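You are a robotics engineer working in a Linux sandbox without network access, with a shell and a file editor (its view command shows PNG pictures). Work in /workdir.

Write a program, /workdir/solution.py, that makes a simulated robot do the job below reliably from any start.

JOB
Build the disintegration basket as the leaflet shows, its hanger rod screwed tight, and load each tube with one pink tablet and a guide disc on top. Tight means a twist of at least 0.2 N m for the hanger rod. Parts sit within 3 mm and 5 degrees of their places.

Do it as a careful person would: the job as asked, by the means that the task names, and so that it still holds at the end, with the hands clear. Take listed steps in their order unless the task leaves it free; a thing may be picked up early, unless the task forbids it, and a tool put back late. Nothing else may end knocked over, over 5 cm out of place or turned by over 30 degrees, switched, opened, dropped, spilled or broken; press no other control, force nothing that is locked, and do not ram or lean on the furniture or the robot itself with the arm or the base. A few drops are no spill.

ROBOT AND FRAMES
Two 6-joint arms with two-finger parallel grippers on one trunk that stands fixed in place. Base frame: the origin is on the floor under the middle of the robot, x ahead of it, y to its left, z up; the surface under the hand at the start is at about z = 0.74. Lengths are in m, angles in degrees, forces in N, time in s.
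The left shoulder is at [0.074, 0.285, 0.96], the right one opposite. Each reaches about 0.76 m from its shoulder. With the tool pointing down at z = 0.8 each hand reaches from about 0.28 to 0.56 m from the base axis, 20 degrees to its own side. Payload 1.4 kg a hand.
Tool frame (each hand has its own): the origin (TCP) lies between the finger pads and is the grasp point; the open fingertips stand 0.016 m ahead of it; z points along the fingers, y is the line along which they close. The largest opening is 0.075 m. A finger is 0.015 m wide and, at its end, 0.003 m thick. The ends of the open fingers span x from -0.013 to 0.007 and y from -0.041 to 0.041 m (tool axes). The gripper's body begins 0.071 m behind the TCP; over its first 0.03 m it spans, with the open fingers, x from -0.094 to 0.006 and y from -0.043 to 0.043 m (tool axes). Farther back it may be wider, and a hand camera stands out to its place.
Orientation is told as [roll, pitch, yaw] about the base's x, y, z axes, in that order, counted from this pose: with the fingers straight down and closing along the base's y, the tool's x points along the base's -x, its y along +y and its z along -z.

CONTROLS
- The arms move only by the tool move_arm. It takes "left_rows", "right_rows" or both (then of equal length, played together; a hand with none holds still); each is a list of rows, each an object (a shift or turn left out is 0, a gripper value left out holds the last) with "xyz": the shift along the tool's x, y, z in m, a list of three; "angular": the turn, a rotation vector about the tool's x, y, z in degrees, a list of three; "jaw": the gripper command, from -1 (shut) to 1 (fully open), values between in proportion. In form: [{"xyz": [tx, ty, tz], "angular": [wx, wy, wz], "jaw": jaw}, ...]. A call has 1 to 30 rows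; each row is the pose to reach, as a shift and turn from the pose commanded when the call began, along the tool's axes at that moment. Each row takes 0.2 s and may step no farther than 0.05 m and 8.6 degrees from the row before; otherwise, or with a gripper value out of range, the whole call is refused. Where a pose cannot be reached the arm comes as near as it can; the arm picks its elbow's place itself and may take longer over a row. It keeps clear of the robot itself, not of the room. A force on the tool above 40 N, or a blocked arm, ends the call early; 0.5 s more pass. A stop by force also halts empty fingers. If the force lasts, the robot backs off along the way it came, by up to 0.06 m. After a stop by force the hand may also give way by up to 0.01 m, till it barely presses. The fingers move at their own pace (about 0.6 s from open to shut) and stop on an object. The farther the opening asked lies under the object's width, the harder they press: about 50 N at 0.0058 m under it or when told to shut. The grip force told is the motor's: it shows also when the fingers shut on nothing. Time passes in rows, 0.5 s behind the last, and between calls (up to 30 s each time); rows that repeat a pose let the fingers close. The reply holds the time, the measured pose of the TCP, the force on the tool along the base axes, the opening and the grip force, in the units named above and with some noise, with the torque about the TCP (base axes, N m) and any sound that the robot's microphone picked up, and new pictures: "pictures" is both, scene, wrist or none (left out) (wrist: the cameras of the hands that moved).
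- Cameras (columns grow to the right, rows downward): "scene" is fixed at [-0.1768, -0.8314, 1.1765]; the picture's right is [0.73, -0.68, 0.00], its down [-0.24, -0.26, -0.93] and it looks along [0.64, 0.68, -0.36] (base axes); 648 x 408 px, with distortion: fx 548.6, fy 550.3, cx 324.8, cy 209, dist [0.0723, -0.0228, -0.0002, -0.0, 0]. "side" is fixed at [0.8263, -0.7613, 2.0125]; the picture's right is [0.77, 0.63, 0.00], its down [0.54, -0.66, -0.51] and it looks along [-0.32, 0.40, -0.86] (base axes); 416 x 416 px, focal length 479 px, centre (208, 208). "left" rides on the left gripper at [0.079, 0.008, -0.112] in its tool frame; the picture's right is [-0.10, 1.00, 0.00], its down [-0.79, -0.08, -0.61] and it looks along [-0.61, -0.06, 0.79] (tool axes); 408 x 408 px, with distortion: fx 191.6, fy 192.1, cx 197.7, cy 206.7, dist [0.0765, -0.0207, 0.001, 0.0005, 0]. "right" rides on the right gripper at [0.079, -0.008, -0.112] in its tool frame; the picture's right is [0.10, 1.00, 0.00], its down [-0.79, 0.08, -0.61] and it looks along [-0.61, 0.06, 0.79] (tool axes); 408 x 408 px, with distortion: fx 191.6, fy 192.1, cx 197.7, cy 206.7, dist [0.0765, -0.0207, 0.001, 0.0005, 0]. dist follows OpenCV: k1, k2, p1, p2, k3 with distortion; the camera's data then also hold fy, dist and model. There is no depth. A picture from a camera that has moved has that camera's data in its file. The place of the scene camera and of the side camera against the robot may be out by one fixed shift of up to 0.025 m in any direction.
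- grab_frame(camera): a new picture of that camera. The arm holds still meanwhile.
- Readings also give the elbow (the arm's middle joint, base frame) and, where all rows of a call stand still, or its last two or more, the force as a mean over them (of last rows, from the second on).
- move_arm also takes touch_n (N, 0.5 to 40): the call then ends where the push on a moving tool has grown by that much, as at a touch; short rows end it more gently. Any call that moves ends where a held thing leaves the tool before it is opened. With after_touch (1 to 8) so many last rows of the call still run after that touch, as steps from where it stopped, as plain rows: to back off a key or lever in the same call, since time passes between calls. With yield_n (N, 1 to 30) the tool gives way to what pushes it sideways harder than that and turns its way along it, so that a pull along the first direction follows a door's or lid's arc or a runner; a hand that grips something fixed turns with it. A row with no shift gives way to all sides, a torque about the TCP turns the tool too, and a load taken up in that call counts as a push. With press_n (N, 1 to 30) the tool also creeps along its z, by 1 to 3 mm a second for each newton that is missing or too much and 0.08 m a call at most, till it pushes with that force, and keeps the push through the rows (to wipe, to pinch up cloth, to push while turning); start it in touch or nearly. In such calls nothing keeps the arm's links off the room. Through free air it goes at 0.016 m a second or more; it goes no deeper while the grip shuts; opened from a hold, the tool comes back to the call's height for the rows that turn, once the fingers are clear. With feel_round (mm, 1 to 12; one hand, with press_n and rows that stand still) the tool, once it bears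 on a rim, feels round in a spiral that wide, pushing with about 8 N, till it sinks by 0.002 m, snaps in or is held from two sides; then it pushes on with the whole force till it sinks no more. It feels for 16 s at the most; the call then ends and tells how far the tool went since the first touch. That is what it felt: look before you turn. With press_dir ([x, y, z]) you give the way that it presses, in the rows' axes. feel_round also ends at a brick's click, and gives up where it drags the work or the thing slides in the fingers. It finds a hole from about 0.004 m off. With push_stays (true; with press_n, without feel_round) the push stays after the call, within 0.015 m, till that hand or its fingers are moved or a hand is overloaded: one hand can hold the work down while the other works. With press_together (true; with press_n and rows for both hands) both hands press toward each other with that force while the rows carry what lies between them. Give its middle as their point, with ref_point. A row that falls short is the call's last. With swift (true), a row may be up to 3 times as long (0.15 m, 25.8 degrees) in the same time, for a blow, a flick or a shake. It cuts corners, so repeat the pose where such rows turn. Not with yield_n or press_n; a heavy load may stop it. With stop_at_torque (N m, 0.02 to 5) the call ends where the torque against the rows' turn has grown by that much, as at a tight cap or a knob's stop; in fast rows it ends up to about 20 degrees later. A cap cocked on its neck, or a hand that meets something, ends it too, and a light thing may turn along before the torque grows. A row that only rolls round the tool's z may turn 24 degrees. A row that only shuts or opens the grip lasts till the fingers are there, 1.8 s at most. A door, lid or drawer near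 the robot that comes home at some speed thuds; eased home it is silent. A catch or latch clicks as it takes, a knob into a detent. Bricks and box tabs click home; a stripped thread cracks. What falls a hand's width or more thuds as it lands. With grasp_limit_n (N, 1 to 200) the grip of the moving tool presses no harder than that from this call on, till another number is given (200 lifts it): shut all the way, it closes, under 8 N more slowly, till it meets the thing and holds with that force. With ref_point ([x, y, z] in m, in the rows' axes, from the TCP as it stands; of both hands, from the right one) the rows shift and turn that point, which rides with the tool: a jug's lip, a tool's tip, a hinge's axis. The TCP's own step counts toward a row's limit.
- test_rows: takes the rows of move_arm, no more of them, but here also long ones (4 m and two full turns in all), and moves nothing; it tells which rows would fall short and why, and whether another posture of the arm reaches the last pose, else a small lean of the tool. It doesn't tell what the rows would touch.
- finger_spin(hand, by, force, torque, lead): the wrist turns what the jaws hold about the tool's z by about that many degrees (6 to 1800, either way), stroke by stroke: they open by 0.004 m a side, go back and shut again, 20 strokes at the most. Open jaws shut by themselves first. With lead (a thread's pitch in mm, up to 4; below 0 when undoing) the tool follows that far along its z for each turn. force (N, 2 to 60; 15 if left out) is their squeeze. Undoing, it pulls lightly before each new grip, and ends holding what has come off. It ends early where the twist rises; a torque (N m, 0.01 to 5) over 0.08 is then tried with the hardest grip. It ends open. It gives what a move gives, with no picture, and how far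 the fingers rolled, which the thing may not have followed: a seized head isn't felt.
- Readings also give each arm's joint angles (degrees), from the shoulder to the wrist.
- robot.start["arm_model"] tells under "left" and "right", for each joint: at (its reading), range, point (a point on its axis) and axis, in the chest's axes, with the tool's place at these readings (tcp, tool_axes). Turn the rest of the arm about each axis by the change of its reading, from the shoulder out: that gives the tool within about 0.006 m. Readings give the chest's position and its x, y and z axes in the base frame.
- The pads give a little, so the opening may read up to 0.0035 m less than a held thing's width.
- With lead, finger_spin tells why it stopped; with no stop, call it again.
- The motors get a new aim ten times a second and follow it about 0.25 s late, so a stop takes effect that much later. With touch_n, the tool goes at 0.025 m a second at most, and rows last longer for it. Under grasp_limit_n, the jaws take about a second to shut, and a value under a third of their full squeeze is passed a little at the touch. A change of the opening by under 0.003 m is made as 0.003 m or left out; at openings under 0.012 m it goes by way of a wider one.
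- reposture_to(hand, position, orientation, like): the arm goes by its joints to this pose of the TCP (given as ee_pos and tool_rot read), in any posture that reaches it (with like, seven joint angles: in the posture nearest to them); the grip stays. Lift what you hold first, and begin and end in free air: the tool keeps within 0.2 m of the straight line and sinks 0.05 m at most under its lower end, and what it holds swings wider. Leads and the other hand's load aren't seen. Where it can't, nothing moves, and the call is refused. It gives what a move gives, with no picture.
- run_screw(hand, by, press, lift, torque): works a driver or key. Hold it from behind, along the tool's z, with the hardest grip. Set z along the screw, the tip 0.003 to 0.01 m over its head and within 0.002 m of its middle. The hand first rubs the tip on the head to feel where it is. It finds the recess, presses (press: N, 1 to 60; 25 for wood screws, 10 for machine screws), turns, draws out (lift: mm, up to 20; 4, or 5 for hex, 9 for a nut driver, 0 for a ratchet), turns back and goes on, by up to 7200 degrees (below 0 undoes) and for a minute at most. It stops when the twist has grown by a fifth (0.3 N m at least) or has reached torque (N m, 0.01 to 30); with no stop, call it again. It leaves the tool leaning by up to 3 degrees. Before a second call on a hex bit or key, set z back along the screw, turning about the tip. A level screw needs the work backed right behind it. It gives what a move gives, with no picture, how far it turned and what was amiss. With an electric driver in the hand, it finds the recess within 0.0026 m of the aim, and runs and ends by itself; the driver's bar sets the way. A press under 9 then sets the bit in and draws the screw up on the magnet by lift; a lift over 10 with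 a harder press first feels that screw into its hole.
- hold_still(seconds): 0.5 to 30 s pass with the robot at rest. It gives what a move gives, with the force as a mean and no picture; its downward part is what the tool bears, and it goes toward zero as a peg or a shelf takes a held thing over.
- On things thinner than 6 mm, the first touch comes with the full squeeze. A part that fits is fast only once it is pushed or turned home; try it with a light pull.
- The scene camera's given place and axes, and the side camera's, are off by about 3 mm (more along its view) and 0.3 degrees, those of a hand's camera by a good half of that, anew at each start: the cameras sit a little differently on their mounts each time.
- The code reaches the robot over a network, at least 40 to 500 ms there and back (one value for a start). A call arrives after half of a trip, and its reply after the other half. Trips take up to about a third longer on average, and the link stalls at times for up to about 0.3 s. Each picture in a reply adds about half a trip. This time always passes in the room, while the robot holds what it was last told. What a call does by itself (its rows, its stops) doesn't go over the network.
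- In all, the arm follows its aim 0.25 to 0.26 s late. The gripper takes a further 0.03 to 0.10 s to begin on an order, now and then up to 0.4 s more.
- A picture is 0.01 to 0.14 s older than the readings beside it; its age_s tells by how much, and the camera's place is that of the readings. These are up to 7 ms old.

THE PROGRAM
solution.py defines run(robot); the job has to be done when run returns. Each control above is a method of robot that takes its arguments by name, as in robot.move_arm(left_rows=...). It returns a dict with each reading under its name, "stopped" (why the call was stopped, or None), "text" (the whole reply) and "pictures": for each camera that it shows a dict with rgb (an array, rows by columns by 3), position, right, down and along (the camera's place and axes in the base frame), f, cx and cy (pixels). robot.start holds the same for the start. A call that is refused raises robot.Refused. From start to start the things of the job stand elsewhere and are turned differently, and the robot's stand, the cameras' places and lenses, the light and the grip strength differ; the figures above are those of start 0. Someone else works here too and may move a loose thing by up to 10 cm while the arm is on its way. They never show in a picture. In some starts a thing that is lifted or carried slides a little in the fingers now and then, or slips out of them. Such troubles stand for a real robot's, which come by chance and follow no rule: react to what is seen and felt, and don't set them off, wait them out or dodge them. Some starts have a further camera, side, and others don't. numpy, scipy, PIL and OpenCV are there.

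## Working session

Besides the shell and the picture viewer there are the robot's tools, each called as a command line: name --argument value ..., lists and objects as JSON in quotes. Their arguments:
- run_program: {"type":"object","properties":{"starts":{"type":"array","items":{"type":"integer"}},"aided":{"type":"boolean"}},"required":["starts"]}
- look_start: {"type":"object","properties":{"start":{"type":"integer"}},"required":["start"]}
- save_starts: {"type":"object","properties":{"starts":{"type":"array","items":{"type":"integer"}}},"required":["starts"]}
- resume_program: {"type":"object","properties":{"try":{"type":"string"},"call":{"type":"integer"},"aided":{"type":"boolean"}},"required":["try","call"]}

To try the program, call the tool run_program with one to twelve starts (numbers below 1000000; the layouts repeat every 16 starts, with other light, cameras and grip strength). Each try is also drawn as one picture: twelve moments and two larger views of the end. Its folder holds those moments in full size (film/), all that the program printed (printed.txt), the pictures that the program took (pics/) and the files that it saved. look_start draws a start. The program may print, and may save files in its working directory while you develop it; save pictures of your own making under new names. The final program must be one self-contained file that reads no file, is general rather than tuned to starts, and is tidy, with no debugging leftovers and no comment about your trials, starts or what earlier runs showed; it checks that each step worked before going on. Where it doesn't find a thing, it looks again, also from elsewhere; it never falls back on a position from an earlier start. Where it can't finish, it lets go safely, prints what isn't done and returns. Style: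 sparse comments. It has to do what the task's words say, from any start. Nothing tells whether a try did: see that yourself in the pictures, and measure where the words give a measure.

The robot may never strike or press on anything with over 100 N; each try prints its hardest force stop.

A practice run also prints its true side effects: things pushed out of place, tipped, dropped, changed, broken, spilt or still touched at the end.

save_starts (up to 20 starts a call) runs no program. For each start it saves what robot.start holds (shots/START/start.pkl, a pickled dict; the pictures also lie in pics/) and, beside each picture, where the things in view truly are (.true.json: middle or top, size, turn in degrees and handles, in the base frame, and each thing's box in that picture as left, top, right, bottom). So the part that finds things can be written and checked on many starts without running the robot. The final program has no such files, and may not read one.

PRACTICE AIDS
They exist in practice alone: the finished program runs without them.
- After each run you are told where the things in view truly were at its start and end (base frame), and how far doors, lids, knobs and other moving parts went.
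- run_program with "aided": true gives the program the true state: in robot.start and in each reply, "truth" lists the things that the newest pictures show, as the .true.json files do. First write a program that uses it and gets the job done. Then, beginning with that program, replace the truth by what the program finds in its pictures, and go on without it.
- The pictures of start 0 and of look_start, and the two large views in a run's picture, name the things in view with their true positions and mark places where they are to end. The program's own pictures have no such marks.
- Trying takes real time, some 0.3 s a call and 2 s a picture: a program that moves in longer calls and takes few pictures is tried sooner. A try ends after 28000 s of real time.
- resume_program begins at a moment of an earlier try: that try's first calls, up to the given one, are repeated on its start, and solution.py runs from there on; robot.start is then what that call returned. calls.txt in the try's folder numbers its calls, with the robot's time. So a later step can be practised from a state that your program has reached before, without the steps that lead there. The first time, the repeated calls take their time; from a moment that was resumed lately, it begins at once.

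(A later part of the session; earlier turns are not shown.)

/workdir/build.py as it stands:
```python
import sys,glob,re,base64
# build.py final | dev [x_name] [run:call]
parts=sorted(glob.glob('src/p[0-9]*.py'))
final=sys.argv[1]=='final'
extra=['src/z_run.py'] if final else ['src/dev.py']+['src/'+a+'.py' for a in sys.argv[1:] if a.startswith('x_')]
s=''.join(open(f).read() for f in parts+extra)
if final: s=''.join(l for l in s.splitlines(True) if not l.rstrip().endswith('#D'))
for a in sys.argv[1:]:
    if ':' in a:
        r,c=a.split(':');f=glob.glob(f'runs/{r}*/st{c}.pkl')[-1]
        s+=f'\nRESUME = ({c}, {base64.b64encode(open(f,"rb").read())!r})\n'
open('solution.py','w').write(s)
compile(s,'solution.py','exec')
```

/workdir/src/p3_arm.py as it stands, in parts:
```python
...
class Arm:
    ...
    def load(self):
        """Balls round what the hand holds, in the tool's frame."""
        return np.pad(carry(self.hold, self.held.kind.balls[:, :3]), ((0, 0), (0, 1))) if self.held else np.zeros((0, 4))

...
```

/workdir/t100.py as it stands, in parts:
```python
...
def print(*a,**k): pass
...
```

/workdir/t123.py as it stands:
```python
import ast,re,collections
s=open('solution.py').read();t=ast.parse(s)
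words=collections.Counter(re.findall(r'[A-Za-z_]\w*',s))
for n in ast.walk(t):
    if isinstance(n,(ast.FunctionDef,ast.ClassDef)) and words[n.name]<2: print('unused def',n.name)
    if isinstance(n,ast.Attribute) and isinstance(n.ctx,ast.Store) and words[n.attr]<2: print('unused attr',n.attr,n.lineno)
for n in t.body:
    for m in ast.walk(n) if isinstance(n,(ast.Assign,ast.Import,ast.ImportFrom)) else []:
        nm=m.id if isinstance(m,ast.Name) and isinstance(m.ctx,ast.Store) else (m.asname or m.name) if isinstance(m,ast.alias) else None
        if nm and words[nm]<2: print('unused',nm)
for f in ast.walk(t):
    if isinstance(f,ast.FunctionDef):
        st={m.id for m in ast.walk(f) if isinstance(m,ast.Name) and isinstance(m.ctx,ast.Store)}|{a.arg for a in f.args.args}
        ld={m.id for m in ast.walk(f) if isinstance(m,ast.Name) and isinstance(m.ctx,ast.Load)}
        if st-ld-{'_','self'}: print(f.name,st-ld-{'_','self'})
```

```bash
cd /workdir; cut -c1-170 runs/062_start175/dbg.txt
```

```text
TUBE 2 [824.85 274.79 778.93] ('left', 23.5, False, 79, 11) call 180
  go right 1 11 -35 [ 237. -399. 1000.] [-30.  -5. 106.  80.   0.   0.]
  go left 6 33 -13 [816. 275. 854.] [ -2.  86.  28. -12.  -2.  -1.]
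  sight tube 0.27 15 [0.75 2.68 0.79] -1.5
   glide [ 1.86  0.77  5.99 -0.   -0.45  0.03] lead [ 0.41 -2.14 -1.5   0.    0.   -0.  ] 0.0 [3.8, 0.4, 0.0] 
   glide [ 0.13 -1.85 -5.18  0.02  0.06 -0.07] lead [-0.98 -2.72 -5.99  0.    0.   -0.  ] 0.0 [3.2, 0.2, -1.5] 
   glide [ 0.48 -2.19  1.14  0.   -0.24 -0.2 ] lead [-0.98  1.66 -2.1   0.    0.    0.  ] 0.22 [-0.6, 0.2, 1.4] 
  sight tube 0.45 42 [ 0.46  1.18 -2.04] 6.1
   glide [-2.56 -2.1  -2.36 -0.15 -0.04 -0.27] lead [-1.31  4.06 -2.96  0.    0.    0.  ] 0.3 [-8.5, 0.9, 1.6] 
   glide [ 0.84  0.44  1.79 -0.18 -0.24 -0.17] lead [ 0.61  5.64 -1.19  0.    0.    0.  ] 0.3 [2.8, 0.6, -1.0] 
   glide [ 0.02  0.44  1.58 -0.18 -0.24 -0.19] lead [-0.11  2.32 -2.53  0.    0.    0.  ] 0.12 [8.2, -0.1, -2.4] 
   glide [ 0.34  0.65  1.88 -0.19 -0.14 -0.11] lead [-0.16  0.79 -3.72  0.    0.    0.  ] 0.04 [1.2, 0.6, 1.7] 
   glide [ 0.38  0.54  2.5  -0.19 -0.44 -0.16] lead [-0.43 -0.07 -5.13  0.    0.    0.  ] 0.09 [6.5, -0.1, -1.7] 
   glide [-0.35  0.29 -1.22 -0.16 -0.24 -0.07] lead [-0.74 -1.39 -7.    0.    0.    0.  ] 0.0 [-1.7, 1.0, 1.5] 
  tips 68.33119609741406 [-0.35  0.29 -1.22]
  width 0.025 20.9
   glide [ -7.61  -0.5  -23.67   0.09   2.21  -0.01] lead [-0.48 -1.61 -6.09  0.    0.    0.  ] 0.0 [-16.4, 1.0, 3.9] 
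  go left 49 63 0 [ 265. -138.  796.] [-56.  58.  63.  60.  11. -86.]
  slid 54 59 [-0.46 -0.2  -5.19] [ 0.06 -0.15 -0.1 ]
  load [54.    0.66] [-0.33 -0.09 -4.33] [ 0.02 -0.25 -0.  ]
   glide [ 1.57  0.27  1.45 -0.06 -0.27  0.12] lead [-1.39 -1.06 -1.73  0.   -0.   -0.  ] 0.01 [-3.9, 5.7, 0.7] 
   glide [-0.93 -0.48  1.12 -0.15 -0.31 -0.04] lead [-2.64 -1.3  -2.82  0.    0.   -0.  ] 0.0 [1.1, 0.4, 0.2] 
   glide [-1.16  0.06 -1.12 -0.06 -0.26 -0.09] lead [-0.22 -0.12 -3.66  0.    0.    0.  ] 0.12 [0.2, 1.5, 1.1] 
   glide [-1.95  1.51 -1.31  0.31  0.07 -0.27] lead [ 1.66  0.31 -2.82  0.    0.    0.  ] 0.3 [-2.3, 0.8, 0.5] 
   glide [ 0.51 -2.06  0.7  -0.02 -0.13 -0.29] lead [ 3.12 -0.82 -1.84  0.    0.    0.  ] 0.3 [-1.6, 1.0, 0.9] 
   glide [-0.36 -0.75  0.22 -0.02 -0.13 -0.29] lead [ 2.74  0.72 -2.36  0.    0.    0.  ] 0.3 [0.9, -0.8, 0.5] 
   glide [-0.07 -0.2  -0.3   0.07 -0.09 -0.31] lead [ 3.01  1.28 -2.53  0.    0.    0.  ] 0.3 [0.0, -0.9, 0.6] 
  slid 54 53 [-0.25  0.15 -0.98] [-0.05  0.25 -0.18]
  load [54.    0.67] [-0.2   0.12 -0.83] [-0.04  0.29 -0.07]
   glide [ 0.12 -1.4   3.17 -0.23 -0.04 -0.18] lead [ 3.06  1.43 -2.31  0.    0.    0.  ] 0.3 [-0.7, -0.6, 1.0] 
   glide [-1.06  3.98 -8.54  0.49  0.29  0.08] lead [ 3.29  2.28 -3.57  0.    0.    0.  ] 0.3 [-0.2, 0.3, -2.1] 
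DUMP 210
```

```bash
cd /workdir; python build.py final; python t123.py; wc solution.py; grep -nE "#D|robot\.tag|robot\.n\b|truth|open\(" solution.py; cp solution.py final_063.py; head -30 solution.py; cat src/z_run.py
```

```text
unused def run
fingertip_shape {'eye'}
  2217  14172 112091 solution.py
"""Builds the disintegration basket and loads its tubes, guided by the two hand cameras.

Poses are 4x4 matrices in the base frame, lengths in metres, angles in radians.
"""
import copy
import itertools
from contextlib import suppress
from functools import cached_property
from types import SimpleNamespace

import cv2
import numpy as np
from scipy import ndimage
from scipy.optimize import least_squares
from scipy.spatial.transform import Rotation

DEG = np.pi / 180
MM = 1e-3
X, Y, Z = 0, 1, 2

TABLE = 0.74
PLATE_R, HOLE_RING = 48 * MM, 31 * MM
PLATE_Z = TABLE + 26 * MM
POCKET_DEPTH, RECESS_DEPTH = 6 * MM, 4.5 * MM
TUBE_R, WALL_R, TUBE_LEN = 13 * MM, 11.8 * MM, 77.5 * MM
LID_THICK, HUB_R, HUB_HEIGHT = 9 * MM, 12.3 * MM, 15 * MM
TABLET_R, TABLET_THICK = 6 * MM, 6 * MM
DISC_R, DISC_THICK, CHAMFER = 10.35 * MM, 9.5 * MM, 1.3 * MM
ROD_R, ROD_LEN, KNOB_R, KNOB_HEIGHT, BUTTON_HEIGHT = 6 * MM, 85 * MM, 13 * MM, 15.5 * MM, 18 * MM
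HOLDER, DISC_RACK = (60 * MM, 60 * MM, 40 * MM), (270 * MM, 110 * MM, 6 * MM)


def run(robot):
    job = Job(robot)
    try:
        job.set_up()
        job.work()
    except Exception as error:
        print('Stopped:', error)
    job.finish()
    print('Not done: ' + '; '.join(job.undone()) if job.undone() else 'The basket is built and loaded.')
```

run_program --starts '[191,176,177,178,179,180]' --aided false

```text
start 191: the program ran to its end; ended at 2059 s after 1035 calls; force stops 0; side effects: none; picture: runs/063_start191/film.png
truly, at the start (base frame, m): basket tube middle [0.64, 0.039, 0.779], turned 164.0 degrees; pink test tablet middle [0.452, -0.039, 0.743], turned 4.0 degrees; guide disc middle [0.414, -0.096, 0.759], turned -112.0 degrees; basket tube middle [0.675, 0.292, 0.779], turned 69.0 degrees; pink test tablet middle [0.282, -0.083, 0.743], turned 73.0 degrees; guide disc middle [0.397, -0.138, 0.759], turned -112.0 degrees; basket tube middle [0.728, -0.148, 0.779], turned 127.0 degrees; pink test tablet middle [0.567, -0.164, 0.743], turned -163.0 degrees; guide disc middle [0.379, -0.181, 0.759], turned -112.0 degrees; basket tube middle [0.815, 0.278, 0.779], turned 57.0 degrees; pink test tablet middle [0.353, 0.005, 0.743], turned -47.0 degrees; guide disc middle [0.362, -0.224, 0.759], turned -112.0 degrees; basket tube middle [0.57, 0.107, 0.779], turned 54.0 degrees; pink test tablet middle [0.322, -0.108, 0.749], turned -7.0 degrees; guide disc middle [0.345, -0.266, 0.759], turned -112.0 degrees; basket tube middle [0.586, 0.219, 0.779], turned -37.0 degrees
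truly, at the end (base frame, m): basket tube middle [0.565, -0.035, 0.799], turned 129.0 degrees; guide disc middle [0.587, -0.013, 0.771], turned -122.0 degrees; basket tube middle [0.572, -0.064, 0.799], turned 34.0 degrees; pink test tablet middle [0.588, -0.012, 0.763], turned 28.0 degrees; guide disc middle [0.564, -0.035, 0.771], turned -150.0 degrees; basket tube middle [0.587, -0.013, 0.799], turned 139.0 degrees; pink test tablet middle [0.566, -0.034, 0.763], turned -178.0 degrees; guide disc middle [0.601, -0.073, 0.771], turned -117.0 degrees; basket tube middle [0.602, -0.072, 0.799], turned 50.0 degrees; guide disc middle [0.573, -0.064, 0.771], turned -83.0 degrees; basket tube middle [0.624, -0.051, 0.799], turned 38.0 degrees; pink test tablet middle [0.625, -0.047, 0.763], turned 20.0 degrees; guide disc middle [0.616, -0.021, 0.771], turned -102.0 degrees; basket tube middle [0.617, -0.02, 0.799], turned -74.0 degrees; pink test tablet middle [0.617, -0.023, 0.763], turned -116.0 degrees; guide disc middle [0.624, -0.05, 0.771], turned 3.0 degrees
The basket is built and loaded.

start 176: the program ran to its end; ended at 2203 s after 1018 calls; force stops 0; side effects: none; picture: runs/063_start176/film.png
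truly, at the start (base frame, m): basket tube middle [0.68, 0.086, 0.779], turned 146.0 degrees; guide disc middle [0.542, -0.288, 0.759], turned -98.0 degrees; basket tube middle [0.439, -0.025, 0.779], turned 42.0 degrees; pink test tablet middle [0.368, -0.539, 0.743], turned -32.0 degrees; guide disc middle [0.536, -0.334, 0.759], turned -98.0 degrees; basket tube middle [0.34, -0.152, 0.779], turned 23.0 degrees; pink test tablet middle [0.504, -0.211, 0.743], turned -119.0 degrees; guide disc middle [0.529, -0.379, 0.759], turned -98.0 degrees; basket tube middle [0.628, 0.224, 0.779], turned -88.0 degrees; guide disc middle [0.523, -0.425, 0.759], turned -98.0 degrees; basket tube middle [0.448, 0.175, 0.753], turned -107.0 degrees; pink test tablet middle [0.404, -0.155, 0.743], turned 12.0 degrees; guide disc middle [0.517, -0.47, 0.759], turned -98.0 degrees; basket tube middle [0.554, 0.061, 0.787], turned 120.0 degrees; pink test tablet middle [0.652, -0.202, 0.743], turned 77.0 degrees; guide disc middle [0.51, -0.516, 0.759], turned -98.0 degrees
truly, at the end (base frame, m): basket tube middle [0.549, -0.079, 0.799], turned 156.0 degrees; guide disc middle [0.522, -0.094, 0.771], turned -130.0 degrees; basket tube middle [0.576, -0.094, 0.799], turned 61.0 degrees; guide disc middle [0.55, -0.141, 0.771], turned -7.0 degrees; basket tube middle [0.576, -0.125, 0.799], turned 13.0 degrees; guide disc middle [0.523, -0.126, 0.771], turned -56.0 degrees; basket tube middle [0.522, -0.094, 0.799], turned -148.0 degrees; guide disc middle [0.576, -0.094, 0.771], turned -42.0 degrees; basket tube middle [0.55, -0.141, 0.799], turned 135.0 degrees; guide disc middle [0.577, -0.125, 0.771], turned -87.0 degrees; basket tube middle [0.523, -0.125, 0.799], turned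 100.0 degrees; guide disc middle [0.549, -0.079, 0.771], turned -6.0 degrees; top plate middle [0.55, -0.11, 0.845], turned -29.0 degrees; hanger rod middle [0.55, -0.11, 0.83], turned -103.0 degrees; collection cup middle [0.4, 0.426, 0.746], turned -90.0 degrees; collection cup middle [0.4, 0.498, 0.746], turned -90.0 degrees
The basket is built and loaded.

start 177: the program ran to its end; ended at 1720 s after 827 calls; force stops 0; side effects: none; picture: runs/063_start177/film.png
truly, at the start (base frame, m): basket tube middle [0.637, 0.297, 0.779], turned 123.0 degrees; pink test tablet middle [0.325, 0.004, 0.743], turned 130.0 degrees; guide disc middle [0.389, -0.171, 0.759], turned -77.0 degrees; basket tube middle [0.428, 0.116, 0.779], turned 140.0 degrees; pink test tablet middle [0.528, -0.242, 0.743], turned 159.0 degrees; guide disc middle [0.399, -0.216, 0.759], turned -77.0 degrees; basket tube middle [0.596, -0.061, 0.779], turned 158.0 degrees; pink test tablet middle [0.503, -0.126, 0.743], turned 41.0 degrees; guide disc middle [0.41, -0.261, 0.759], turned -77.0 degrees; basket tube middle [0.52, 0.389, 0.779], turned 62.0 degrees; pink test tablet middle [0.373, -0.252, 0.749], turned -6.0 degrees; guide disc middle [0.42, -0.306, 0.759], turned -77.0 degrees; basket tube middle [0.276, 0.033, 0.779], turned -45.0 degrees; pink test tablet middle [0.266, -0.331, 0.743], turned -142.0 degrees; guide disc middle [0.43, -0.351, 0.759], turned -77.0 degrees; basket tube middle [0.5, 0.103, 0.779], turned -65.0 degrees
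truly, at the end (base frame, m): basket tube middle [0.423, 0.005, 0.799], turned 14.0 degrees; pink test tablet middle [0.479, -0.026, 0.763], turned 151.0 degrees; guide disc middle [0.423, -0.025, 0.771], turned -77.0 degrees; basket tube middle [0.476, 0.006, 0.799], turned 129.0 degrees; pink test tablet middle [0.45, 0.023, 0.763], turned -140.0 degrees; guide disc middle [0.45, -0.041, 0.771], turned -136.0 degrees; basket tube middle [0.45, -0.041, 0.799], turned 167.0 degrees; pink test tablet middle [0.423, -0.022, 0.763], turned 48.0 degrees; guide disc middle [0.423, 0.005, 0.771], turned 42.0 degrees; basket tube middle [0.423, -0.026, 0.799], turned 16.0 degrees; pink test tablet middle [0.478, 0.007, 0.763], turned 15.0 degrees; guide disc middle [0.477, -0.025, 0.771], turned -70.0 degrees; basket tube middle [0.476, -0.025, 0.799], turned -30.0 degrees; pink test tablet middle [0.422, 0.006, 0.763], turned 62.0 degrees; guide disc middle [0.477, 0.006, 0.771], turned -31.0 degrees; basket tube middle [0.45, 0.021, 0.799], turned -75.0 degrees
The basket is built and loaded.

start 178: the program ran to its end; ended at 1793 s after 800 calls; force stops 0; side effects: none; picture: runs/063_start178/film.png
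truly, at the start (base frame, m): basket tube middle [0.342, 0.146, 0.779], turned -109.0 degrees; pink test tablet middle [0.543, -0.294, 0.743], turned 143.0 degrees; guide disc middle [0.391, -0.145, 0.759], turned -92.0 degrees; basket tube middle [0.281, 0.079, 0.779], turned -172.0 degrees; pink test tablet middle [0.59, -0.042, 0.743], turned -136.0 degrees; guide disc middle [0.39, -0.191, 0.759], turned -92.0 degrees; basket tube middle [0.528, 0.337, 0.787], turned 22.0 degrees; pink test tablet middle [0.47, -0.372, 0.743], turned -150.0 degrees; guide disc middle [0.388, -0.237, 0.759], turned -92.0 degrees; basket tube middle [0.363, 0.27, 0.753], turned 99.0 degrees; pink test tablet middle [0.261, -0.282, 0.743], turned 5.0 degrees; guide disc middle [0.387, -0.283, 0.759], turned -92.0 degrees; basket tube middle [0.566, -0.09, 0.779], turned 149.0 degrees; pink test tablet middle [0.511, -0.229, 0.743], turned 112.0 degrees; guide disc middle [0.385, -0.329, 0.759], turned -92.0 degrees; basket tube middle [0.596, 0.006, 0.779], turned 125.0 degrees
truly, at the end (base frame, m): basket tube middle [0.477, 0.005, 0.799], turned -110.0 degrees; pink test tablet middle [0.425, 0.008, 0.763], turned -160.0 degrees; guide disc middle [0.424, 0.005, 0.771], turned -79.0 degrees; basket tube middle [0.477, -0.026, 0.799], turned -162.0 degrees; guide disc middle [0.451, 0.02, 0.771], turned -125.0 degrees; basket tube middle [0.423, -0.026, 0.799], turned -8.0 degrees; pink test tablet middle [0.478, 0.006, 0.763], turned -110.0 degrees; guide disc middle [0.477, 0.005, 0.771], turned -66.0 degrees; basket tube middle [0.424, 0.006, 0.799], turned 1.0 degrees; pink test tablet middle [0.449, -0.04, 0.763], turned -124.0 degrees; guide disc middle [0.423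, -0.026, 0.771], turned -72.0 degrees; basket tube middle [0.45, -0.041, 0.799], turned 160.0 degrees; pink test tablet middle [0.423, -0.026, 0.763], turned 132.0 degrees; guide disc middle [0.477, -0.026, 0.771], turned -81.0 degrees; basket tube middle [0.45, 0.02, 0.799], turned 125.0 degrees; pink test tablet middle [0.451, 0.022, 0.763], turned 130.0 degrees
The basket is built and loaded.

start 179: the program ran to its end; ended at 1684 s after 772 calls; force stops 0; side effects: none; picture: runs/063_start179/film.png
truly, at the start (base frame, m): basket tube middle [0.599, 0.355, 0.779], turned -152.0 degrees; pink test tablet middle [0.311, 0.127, 0.743], turned -34.0 degrees; guide disc middle [0.381, -0.206, 0.759], turned -88.0 degrees; basket tube middle [0.271, 0.078, 0.779], turned -8.0 degrees; pink test tablet middle [0.499, -0.454, 0.743], turned -50.0 degrees; guide disc middle [0.382, -0.252, 0.759], turned -88.0 degrees; basket tube middle [0.576, -0.006, 0.779], turned -153.0 degrees; pink test tablet middle [0.495, -0.403, 0.743], turned -1.0 degrees; guide disc middle [0.383, -0.298, 0.759], turned -88.0 degrees; basket tube middle [0.586, 0.138, 0.753], turned 88.0 degrees; pink test tablet middle [0.56, -0.116, 0.743], turned -83.0 degrees; guide disc middle [0.384, -0.344, 0.759], turned -88.0 degrees; basket tube middle [0.525, 0.267, 0.787], turned -158.0 degrees; pink test tablet middle [0.459, -0.27, 0.743], turned -175.0 degrees; guide disc middle [0.386, -0.39, 0.759], turned -88.0 degrees; basket tube middle [0.478, 0.047, 0.779], turned -69.0 degrees
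truly, at the end (base frame, m): basket tube middle [0.45, -0.029, 0.799], turned 167.0 degrees; guide disc middle [0.45, -0.03, 0.771], turned 21.0 degrees; basket tube middle [0.424, -0.045, 0.799], turned -59.0 degrees; guide disc middle [0.45, -0.091, 0.771], turned -152.0 degrees; basket tube middle [0.45, -0.092, 0.799], turned -174.0 degrees; guide disc middle [0.423, -0.076, 0.771], turned -52.0 degrees; basket tube middle [0.423, -0.076, 0.799], turned -146.0 degrees; guide disc middle [0.424, -0.045, 0.771], turned 47.0 degrees; basket tube middle [0.477, -0.045, 0.799], turned 120.0 degrees; guide disc middle [0.476, -0.076, 0.771], turned -70.0 degrees; basket tube middle [0.477, -0.076, 0.799], turned -75.0 degrees; guide disc middle [0.478, -0.045, 0.771], turned -4.0 degrees; top plate middle [0.45, -0.06, 0.845], turned -30.0 degrees; hanger rod middle [0.45, -0.06, 0.83], turned -88.0 degrees; tablet board middle [0.354, -0.321, 0.747], turned -88.0 degrees; collection cup middle [0.372, 0.476, 0.746], turned -90.0 degrees
The basket is built and loaded.

start 180: the program ran to its end; ended at 1679 s after 804 calls; force stops 0; side effects: none; picture: runs/063_start180/film.png
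truly, at the start (base frame, m): basket tube middle [0.349, 0.39, 0.779], turned 112.0 degrees; pink test tablet middle [0.332, -0.069, 0.743], turned -2.0 degrees; guide disc middle [0.452, 0.111, 0.759], turned -83.0 degrees; basket tube middle [0.667, 0.378, 0.779], turned -110.0 degrees; pink test tablet middle [0.313, -0.099, 0.743], turned -45.0 degrees; guide disc middle [0.457, 0.065, 0.759], turned -83.0 degrees; basket tube middle [0.609, 0.18, 0.779], turned -121.0 degrees; pink test tablet middle [0.543, -0.012, 0.743], turned -127.0 degrees; guide disc middle [0.463, 0.02, 0.759], turned -83.0 degrees; basket tube middle [0.551, 0.349, 0.779], turned -149.0 degrees; pink test tablet middle [0.451, -0.208, 0.743], turned -28.0 degrees; guide disc middle [0.469, -0.026, 0.759], turned -83.0 degrees; basket tube middle [0.618, 0.249, 0.779], turned 112.0 degrees; pink test tablet middle [0.394, 0.009, 0.752], turned 139.0 degrees; guide disc middle [0.474, -0.072, 0.759], turned -83.0 degrees; basket tube middle [0.392, 0.504, 0.779], turned 173.0 degrees
truly, at the end (base frame, m): basket tube middle [0.527, 0.225, 0.799], turned 82.0 degrees; guide disc middle [0.501, 0.271, 0.771], turned -4.0 degrees; basket tube middle [0.501, 0.271, 0.799], turned -119.0 degrees; guide disc middle [0.473, 0.255, 0.771], turned -107.0 degrees; basket tube middle [0.473, 0.224, 0.799], turned 170.0 degrees; guide disc middle [0.473, 0.224, 0.771], turned -16.0 degrees; basket tube middle [0.474, 0.255, 0.799], turned -175.0 degrees; guide disc middle [0.527, 0.256, 0.771], turned -47.0 degrees; basket tube middle [0.5, 0.209, 0.799], turned 132.0 degrees; guide disc middle [0.527, 0.225, 0.771], turned -73.0 degrees; basket tube middle [0.527, 0.256, 0.799], turned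 -127.0 degrees; guide disc middle [0.5, 0.209, 0.771], turned 62.0 degrees; top plate middle [0.5, 0.24, 0.845], turned -90.0 degrees; hanger rod middle [0.5, 0.24, 0.83], turned -64.0 degrees; basket foot middle [0.5, 0.24, 0.765], turned -90.0 degrees; drying board middle [0.53, 0.49, 0.749], turned -90.0 degrees
The basket is built and loaded.
```

View /workdir/runs/063_start191/film.png

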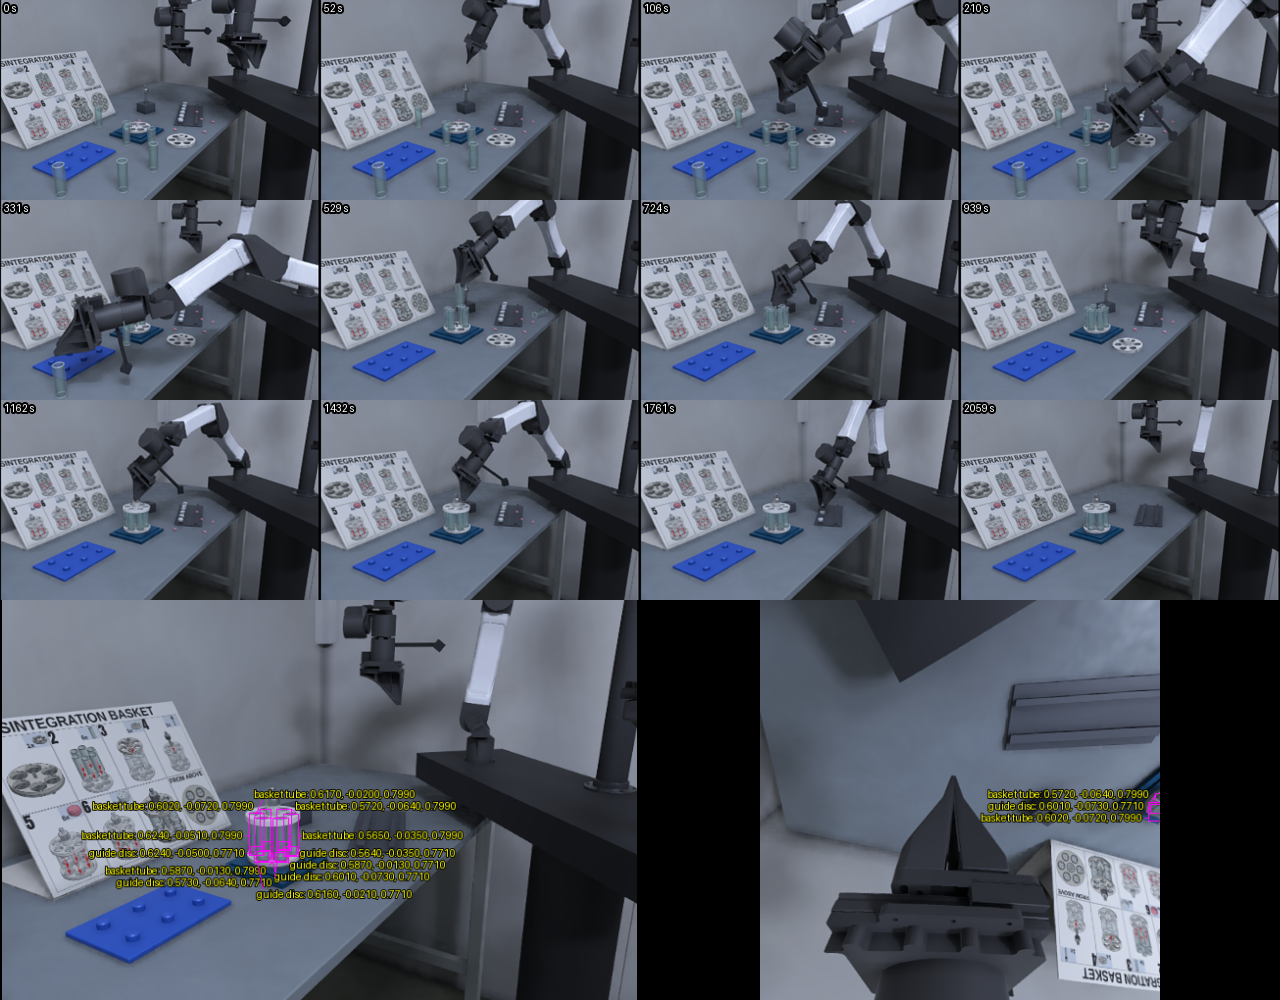

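```bash
cd /workdir; ls runs/063_start191; tail -3 runs/063_start191/calls.txt | cut -c1-200; ls runs/063_start191/film
```

```text
calls.txt
film
film.png
pics
printed.txt
solution.py
1033 2051.2 s move_arm
1034 2055.9 s move_arm
1035 2058.8 s move_arm
00_0s.png
01_52s.png
02_106s.png
03_210s.png
04_331s.png
05_529s.png
06_724s.png
07_939s.png
08_1162s.png
09_1432s.png
10_1761s.png
11_2059s.png
```

run_program --starts '[181,182,183,184,185]' --aided false

```text
start 181: the program ran to its end; ended at 3475 s after 1492 calls; force stops 0; side effects: none; picture: runs/064_start181/film.png
truly, at the start (base frame, m): basket tube middle [0.432, 0.055, 0.779], turned 114.0 degrees; pink test tablet middle [0.371, -0.474, 0.743], turned 2.0 degrees; guide disc middle [0.553, -0.216, 0.759], turned -94.0 degrees; basket tube middle [0.708, 0.024, 0.753], turned -176.0 degrees; pink test tablet middle [0.474, -0.058, 0.746], turned -90.0 degrees; guide disc middle [0.55, -0.262, 0.759], turned -94.0 degrees; basket tube middle [0.664, -0.142, 0.779], turned 58.0 degrees; guide disc middle [0.547, -0.308, 0.759], turned -94.0 degrees; basket tube middle [0.738, 0.158, 0.753], turned -53.0 degrees; pink test tablet middle [0.371, -0.235, 0.743], turned 53.0 degrees; guide disc middle [0.544, -0.354, 0.759], turned -94.0 degrees; basket tube middle [0.577, 0.341, 0.779], turned -168.0 degrees; pink test tablet middle [0.406, -0.365, 0.743], turned -32.0 degrees; guide disc middle [0.54, -0.4, 0.759], turned -94.0 degrees; basket tube middle [0.373, -0.09, 0.779], turned 16.0 degrees; pink test tablet middle [0.35, -0.412, 0.743], turned 44.0 degrees
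truly, at the end (base frame, m): basket tube middle [0.577, -0.075, 0.799], turned 121.0 degrees; pink test tablet middle [0.55, -0.029, 0.763], turned 43.0 degrees; guide disc middle [0.55, -0.028, 0.771], turned -112.0 degrees; basket tube middle [0.524, -0.076, 0.799], turned 121.0 degrees; guide disc middle [0.551, -0.091, 0.771], turned -21.0 degrees; basket tube middle [0.523, -0.044, 0.799], turned 60.0 degrees; guide disc middle [0.523, -0.075, 0.771], turned -61.0 degrees; basket tube middle [0.551, -0.091, 0.799], turned 29.0 degrees; guide disc middle [0.522, -0.044, 0.771], turned -115.0 degrees; basket tube middle [0.55, -0.028, 0.799], turned 150.0 degrees; guide disc middle [0.577, -0.043, 0.771], turned -53.0 degrees; basket tube middle [0.577, -0.044, 0.799], turned -2.0 degrees; pink test tablet middle [0.523, -0.076, 0.763], turned 96.0 degrees; guide disc middle [0.577, -0.075, 0.771], turned -35.0 degrees; top plate middle [0.55, -0.06, 0.845], turned 91.0 degrees; hanger rod middle [0.55, -0.06, 0.83], turned -153.0 degrees
The basket is built and loaded.

start 182: the program ran to its end; ended at 1742 s after 855 calls; force stops 0; side effects: none; picture: runs/064_start182/film.png
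truly, at the start (base frame, m): basket tube middle [0.451, 0.358, 0.753], turned 89.0 degrees; pink test tablet middle [0.427, 0.129, 0.743], turned -91.0 degrees; guide disc middle [0.504, -0.096, 0.759], turned -94.0 degrees; basket tube middle [0.625, 0.009, 0.779], turned 22.0 degrees; pink test tablet middle [0.384, 0.062, 0.743], turned -110.0 degrees; guide disc middle [0.501, -0.142, 0.759], turned -94.0 degrees; basket tube middle [0.339, 0.164, 0.779], turned 57.0 degrees; pink test tablet middle [0.377, -0.276, 0.743], turned -142.0 degrees; guide disc middle [0.498, -0.188, 0.759], turned -94.0 degrees; basket tube middle [0.355, 0.396, 0.779], turned -162.0 degrees; pink test tablet middle [0.405, -0.404, 0.743], turned 0.0 degrees; guide disc middle [0.495, -0.234, 0.759], turned -94.0 degrees; basket tube middle [0.63, 0.073, 0.779], turned 125.0 degrees; pink test tablet middle [0.56, -0.322, 0.743], turned -118.0 degrees; guide disc middle [0.492, -0.28, 0.759], turned -94.0 degrees; basket tube middle [0.497, 0.164, 0.779], turned -167.0 degrees
truly, at the end (base frame, m): basket tube middle [0.473, 0.056, 0.799], turned -37.0 degrees; guide disc middle [0.473, 0.055, 0.771], turned -76.0 degrees; basket tube middle [0.473, 0.025, 0.799], turned 43.0 degrees; guide disc middle [0.5, 0.071, 0.771], turned -137.0 degrees; basket tube middle [0.527, 0.024, 0.799], turned 66.0 degrees; pink test tablet middle [0.474, 0.028, 0.763], turned -110.0 degrees; guide disc middle [0.527, 0.056, 0.771], turned -70.0 degrees; basket tube middle [0.528, 0.055, 0.799], turned 148.0 degrees; pink test tablet middle [0.502, 0.073, 0.763], turned 29.0 degrees; guide disc middle [0.528, 0.024, 0.771], turned -46.0 degrees; basket tube middle [0.501, 0.071, 0.799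], turned 114.0 degrees; pink test tablet middle [0.501, 0.012, 0.763], turned -107.0 degrees; guide disc middle [0.5, 0.009, 0.771], turned -13.0 degrees; basket tube middle [0.5, 0.009, 0.799], turned -127.0 degrees; pink test tablet middle [0.528, 0.059, 0.763], turned -165.0 degrees; guide disc middle [0.473, 0.025, 0.771], turned -59.0 degrees
The basket is built and loaded.

start 183: the program ran to its end; ended at 2152 s after 1023 calls; force stops 0; side effects: none; picture: runs/064_start183/film.png
truly, at the start (base frame, m): basket tube middle [0.382, 0.165, 0.779], turned -8.0 degrees; pink test tablet middle [0.372, 0.054, 0.743], turned -127.0 degrees; guide disc middle [0.44, -0.005, 0.759], turned -90.0 degrees; basket tube middle [0.587, 0.359, 0.787], turned -6.0 degrees; pink test tablet middle [0.575, 0.016, 0.743], turned -107.0 degrees; guide disc middle [0.44, -0.051, 0.759], turned -90.0 degrees; basket tube middle [0.394, 0.424, 0.779], turned -63.0 degrees; pink test tablet middle [0.299, -0.045, 0.743], turned 2.0 degrees; guide disc middle [0.44, -0.097, 0.759], turned -90.0 degrees; basket tube middle [0.421, 0.571, 0.779], turned -144.0 degrees; pink test tablet middle [0.334, -0.277, 0.743], turned 118.0 degrees; guide disc middle [0.44, -0.143, 0.759], turned -90.0 degrees; basket tube middle [0.615, 0.119, 0.779], turned 140.0 degrees; pink test tablet middle [0.621, -0.196, 0.743], turned 103.0 degrees; guide disc middle [0.44, -0.189, 0.759], turned -90.0 degrees; basket tube middle [0.31, 0.06, 0.779], turned 175.0 degrees
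truly, at the end (base frame, m): basket tube middle [0.527, 0.156, 0.799], turned -9.0 degrees; guide disc middle [0.473, 0.155, 0.771], turned -79.0 degrees; basket tube middle [0.5, 0.109, 0.799], turned -8.0 degrees; pink test tablet middle [0.476, 0.155, 0.763], turned -118.0 degrees; guide disc middle [0.474, 0.124, 0.771], turned -35.0 degrees; basket tube middle [0.527, 0.125, 0.799], turned -162.0 degrees; guide disc middle [0.5, 0.171, 0.771], turned -136.0 degrees; basket tube middle [0.473, 0.125, 0.799], turned 112.0 degrees; pink test tablet middle [0.5, 0.172, 0.763], turned 166.0 degrees; guide disc middle [0.527, 0.125, 0.771], turned -72.0 degrees; basket tube middle [0.5, 0.172, 0.799], turned -180.0 degrees; pink test tablet middle [0.5, 0.108, 0.763], turned 143.0 degrees; guide disc middle [0.5, 0.11, 0.771], turned -21.0 degrees; basket tube middle [0.473, 0.156, 0.799], turned -155.0 degrees; pink test tablet middle [0.473, 0.123, 0.763], turned 18.0 degrees; guide disc middle [0.527, 0.156, 0.771], turned -3.0 degrees
The basket is built and loaded.

start 184: the program ran to its end; ended at 1766 s after 796 calls; force stops 0; side effects: none; picture: runs/064_start184/film.png
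truly, at the start (base frame, m): basket tube middle [0.602, 0.023, 0.779], turned 87.0 degrees; pink test tablet middle [0.603, -0.041, 0.743], turned -116.0 degrees; guide disc middle [0.42, -0.179, 0.759], turned -77.0 degrees; basket tube middle [0.536, 0.042, 0.779], turned 55.0 degrees; pink test tablet middle [0.409, 0.082, 0.743], turned -153.0 degrees; guide disc middle [0.43, -0.224, 0.759], turned -77.0 degrees; basket tube middle [0.359, -0.061, 0.779], turned -124.0 degrees; pink test tablet middle [0.418, -0.011, 0.743], turned 31.0 degrees; guide disc middle [0.441, -0.268, 0.759], turned -77.0 degrees; basket tube middle [0.346, 0.042, 0.779], turned -104.0 degrees; pink test tablet middle [0.323, -0.323, 0.743], turned -47.0 degrees; guide disc middle [0.451, -0.313, 0.759], turned -77.0 degrees; basket tube middle [0.35, -0.009, 0.779], turned -104.0 degrees; pink test tablet middle [0.593, -0.436, 0.743], turned 33.0 degrees; guide disc middle [0.462, -0.358, 0.759], turned -77.0 degrees; basket tube middle [0.634, 0.107, 0.779], turned 22.0 degrees
truly, at the end (base frame, m): basket tube middle [0.473, -0.044, 0.799], turned 86.0 degrees; guide disc middle [0.473, -0.044, 0.771], turned -54.0 degrees; basket tube middle [0.5, -0.091, 0.799], turned 54.0 degrees; guide disc middle [0.473, -0.075, 0.771], turned -49.0 degrees; basket tube middle [0.527, -0.075, 0.799], turned -136.0 degrees; pink test tablet middle [0.474, -0.045, 0.763], turned 0.0 degrees; guide disc middle [0.5, -0.091, 0.771], turned -132.0 degrees; basket tube middle [0.5, -0.029, 0.799], turned -96.0 degrees; pink test tablet middle [0.527, -0.075, 0.763], turned -27.0 degrees; guide disc middle [0.526, -0.044, 0.771], turned -48.0 degrees; basket tube middle [0.526, -0.045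, 0.799], turned -75.0 degrees; pink test tablet middle [0.501, -0.094, 0.763], turned 53.0 degrees; guide disc middle [0.526, -0.076, 0.771], turned -77.0 degrees; basket tube middle [0.473, -0.075, 0.799], turned -19.0 degrees; pink test tablet middle [0.529, -0.044, 0.763], turned -106.0 degrees; guide disc middle [0.5, -0.029, 0.771], turned 6.0 degrees
The basket is built and loaded.

start 185: the program ran to its end; ended at 2108 s after 983 calls; force stops 0; side effects: none; picture: runs/064_start185/film.png
truly, at the start (base frame, m): basket tube middle [0.419, 0.123, 0.779], turned 101.0 degrees; pink test tablet middle [0.303, -0.277, 0.743], turned 72.0 degrees; guide disc middle [0.436, -0.283, 0.759], turned -89.0 degrees; basket tube middle [0.373, -0.188, 0.779], turned -53.0 degrees; guide disc middle [0.437, -0.329, 0.759], turned -89.0 degrees; basket tube middle [0.597, 0.009, 0.779], turned 98.0 degrees; pink test tablet middle [0.48, -0.008, 0.743], turned -21.0 degrees; guide disc middle [0.438, -0.375, 0.759], turned -89.0 degrees; basket tube middle [0.522, 0.294, 0.753], turned -178.0 degrees; pink test tablet middle [0.466, -0.226, 0.743], turned 147.0 degrees; guide disc middle [0.439, -0.421, 0.759], turned -89.0 degrees; basket tube middle [0.653, 0.287, 0.779], turned -169.0 degrees; guide disc middle [0.44, -0.467, 0.759], turned -89.0 degrees; basket tube middle [0.542, 0.001, 0.779], turned 15.0 degrees; pink test tablet middle [0.322, -0.153, 0.743], turned -46.0 degrees; guide disc middle [0.441, -0.513, 0.759], turned -89.0 degrees
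truly, at the end (base frame, m): basket tube middle [0.527, -0.095, 0.799], turned 127.0 degrees; pink test tablet middle [0.499, -0.142, 0.763], turned -7.0 degrees; guide disc middle [0.473, -0.126, 0.771], turned -64.0 degrees; basket tube middle [0.527, -0.125, 0.799], turned -53.0 degrees; guide disc middle [0.501, -0.141, 0.771], turned -133.0 degrees; basket tube middle [0.473, -0.095, 0.799], turned 108.0 degrees; pink test tablet middle [0.473, -0.092, 0.763], turned -13.0 degrees; guide disc middle [0.501, -0.079, 0.771], turned 36.0 degrees; basket tube middle [0.5, -0.141, 0.799], turned -105.0 degrees; guide disc middle [0.474, -0.095, 0.771], turned -112.0 degrees; basket tube middle [0.474, -0.126, 0.799], turned 123.0 degrees; guide disc middle [0.528, -0.125, 0.771], turned -59.0 degrees; basket tube middle [0.5, -0.079, 0.799], turned 15.0 degrees; guide disc middle [0.527, -0.094, 0.771], turned -53.0 degrees; top plate middle [0.5, -0.11, 0.845], turned 150.0 degrees; hanger rod middle [0.5, -0.11, 0.829], turned -89.0 degrees
The basket is built and loaded.
```

View /workdir/runs/064_start181/film.png

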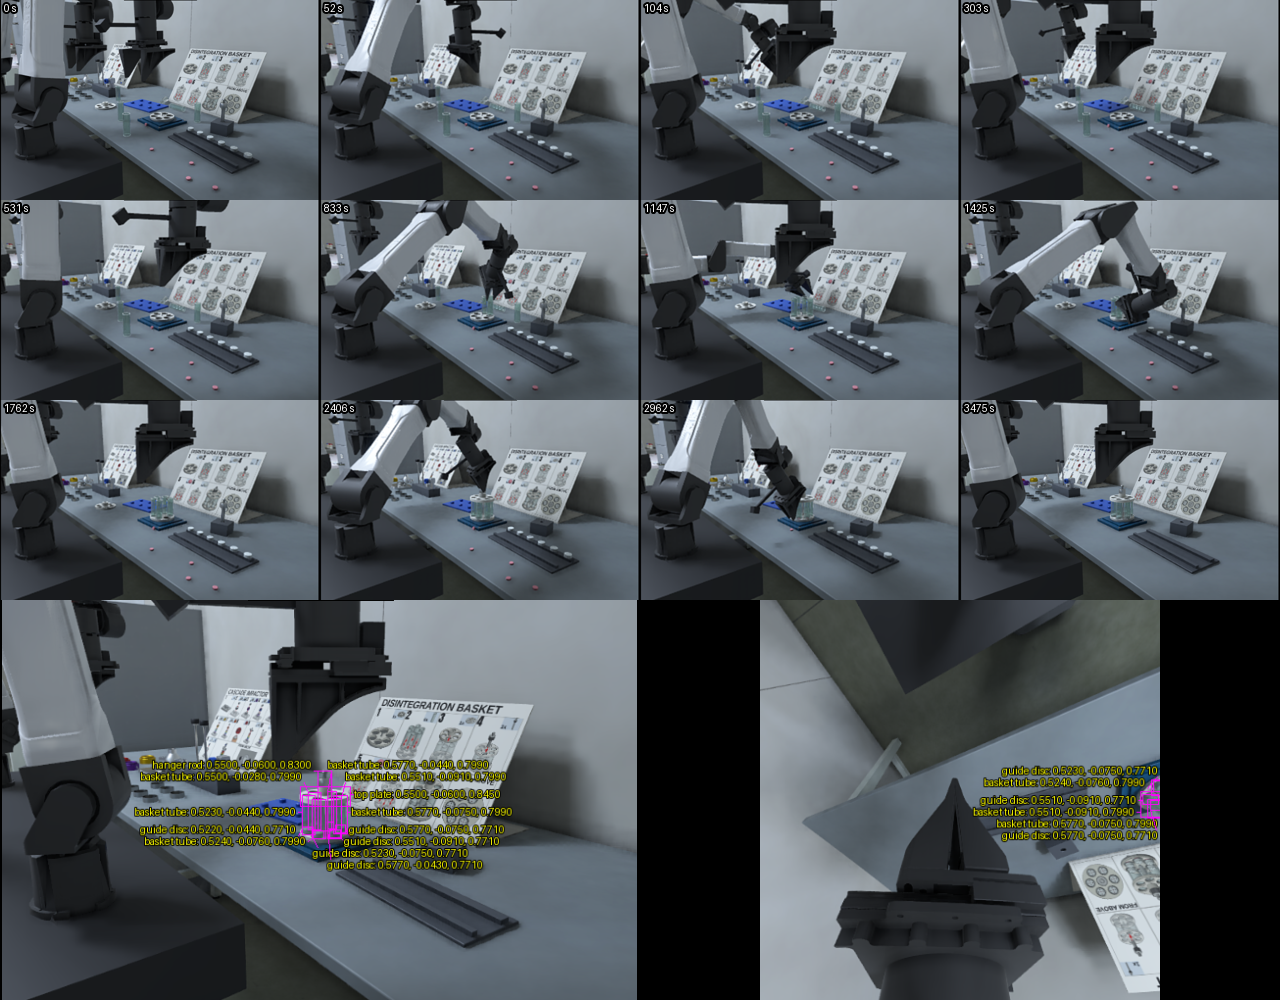

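```bash
cd /workdir; ls runs/064_start181/pics | wc -l; ls runs/064_start181/pics | head -8; ls runs/064_start181/pics | tail -4; cat runs/064_start181/printed.txt; f=$(ls runs/064_start181/pics/*.json | sed -n 30p); cat $f | head -c 900; echo; awk '{print $4}' runs/064_start181/calls.txt | sort | uniq -c; head -3 runs/064_start181/calls.txt
```

```text
936
000_left.json
000_left.png
000_right.json
000_right.png
000_scene.json
000_scene.png
000_side.json
000_side.png
974_right.json
974_right.png
985_right.json
985_right.png
The basket is built and loaded.
{"position": [0.5328, 0.2324, 0.9137], "right": [0.9841, 0.0742, -0.1614], "down": [0.1549, 0.0868, 0.9842], "along": [0.087, -0.9935, 0.0739], "f": 191.6, "cx": 197.7, "cy": 206.7, "fy": 192.1, "dist": [0.0765, -0.0207, 0.001, 0.0005, 0], "model": "radial", "age_s": 0.017}
    101 grab_frame
   1391 move_arm
1 3.6 s move_arm
2 6.4 s move_arm
3 8.6 s move_arm
```

```bash
cd /workdir; cat > t131.py <<'E'
import glob,json,re,sys,numpy as np
def pics(r):
    out=[]
    for f in glob.glob(r+'/pics/*.json'):
        m=re.search(r'/(\d+)_(left|right)\.json',f)
        if m and int(m.group(1)): out.append((int(m.group(1)),m.group(2),np.array(json.load(open(f))['position']),f[:-5]+'.png'))
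    return sorted(out,key=lambda p:p[0])
def surveys(P):
    hi=[p[2][2]>1.05 for p in P];res=[];i=0
    while i<len(P):
        j=i
        while j<len(P) and hi[j]: j+=1
        if j-i>=9: res.append((i,j))
        i=j+1
    return res
if __name__=='__main__':
  for r in sorted(sum([glob.glob('runs/'+a+'*') for a in sys.argv[1:]],[])):
    P=pics(r);T={int(l.split()[0]):float(l.split()[1]) for l in open(r+'/calls.txt')}
    print(r,len(P),[(P[i][0],int(T.get(P[i][0],0)),j-i) for i,j in surveys(P)])
E
python t131.py 063 064
```

```text
runs/063_start176 209 [(4, 11, 14), (439, 929, 14), (515, 1090, 14)]
runs/063_start177 167 [(4, 11, 14), (290, 590, 14)]
runs/063_start178 165 [(4, 12, 14), (316, 688, 14)]
runs/063_start179 161 [(4, 11, 14), (293, 621, 14)]
runs/063_start180 179 [(4, 9, 14), (71, 245, 14), (331, 693, 14)]
runs/063_start191 241 [(4, 10, 15), (189, 436, 14), (516, 981, 14), (538, 1011, 14)]
runs/064_start181 464 [(4, 11, 15), (72, 253, 14), (106, 350, 17), (161, 532, 14), (197, 674, 17), (250, 783, 14), (434, 1181, 17), (477, 1297, 14), (526, 1408, 14), (706, 1797, 14), (736, 1912, 14), (757, 1950, 17), (882, 2195, 14), (1205, 2855, 14), (1286, 3052, 14)]
runs/064_start182 163 [(4, 10, 14), (318, 628, 14)]
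runs/064_start183 243 [(4, 10, 14), (290, 565, 14), (636, 1258, 14), (992, 2090, 17), (1036, 0, 14)]
runs/064_start184 163 [(4, 11, 15), (301, 661, 14)]
runs/064_start185 199 [(4, 10, 16), (362, 784, 14)]
```

```bash
cd /workdir; cat > t132.py <<'E'
from t131 import *
import cv2
def sheet(items,name,n=4,s=250):
    rows=[]
    for r,which in items:
        r=glob.glob('runs/06[34]_start%d'%r)[0];P=pics(r);S=surveys(P)
        for w in which:
            i=S[w][0];ims=[]
            for p in P[max(i-n,0):i]:
                im=cv2.imread(p[3])[10:290,60:340];im=cv2.resize(im,(s,s),interpolation=cv2.INTER_AREA)
                cv2.putText(im,f'{r[-3:]} {p[0]} {p[1][0]}',(3,14),0,0.5,(0,255,255),1);ims.append(im)
            rows.append(np.hstack(ims))
    if len(rows)%2: rows.append(0*rows[0])
    h=len(rows)//2
    cv2.imwrite(name,np.hstack([np.vstack(rows[:h]),np.zeros((h*s,10,3),np.uint8),np.vstack(rows[h:])]))
sheet([(176,[1,2]),(180,[1]),(191,[1,3]),(183,[2,3,4])],'v/s1.png',3,260)
sheet([(181,range(1,15))],'v/s2.png',3,230)
E
python t132.py
```

```text
(no output)
```

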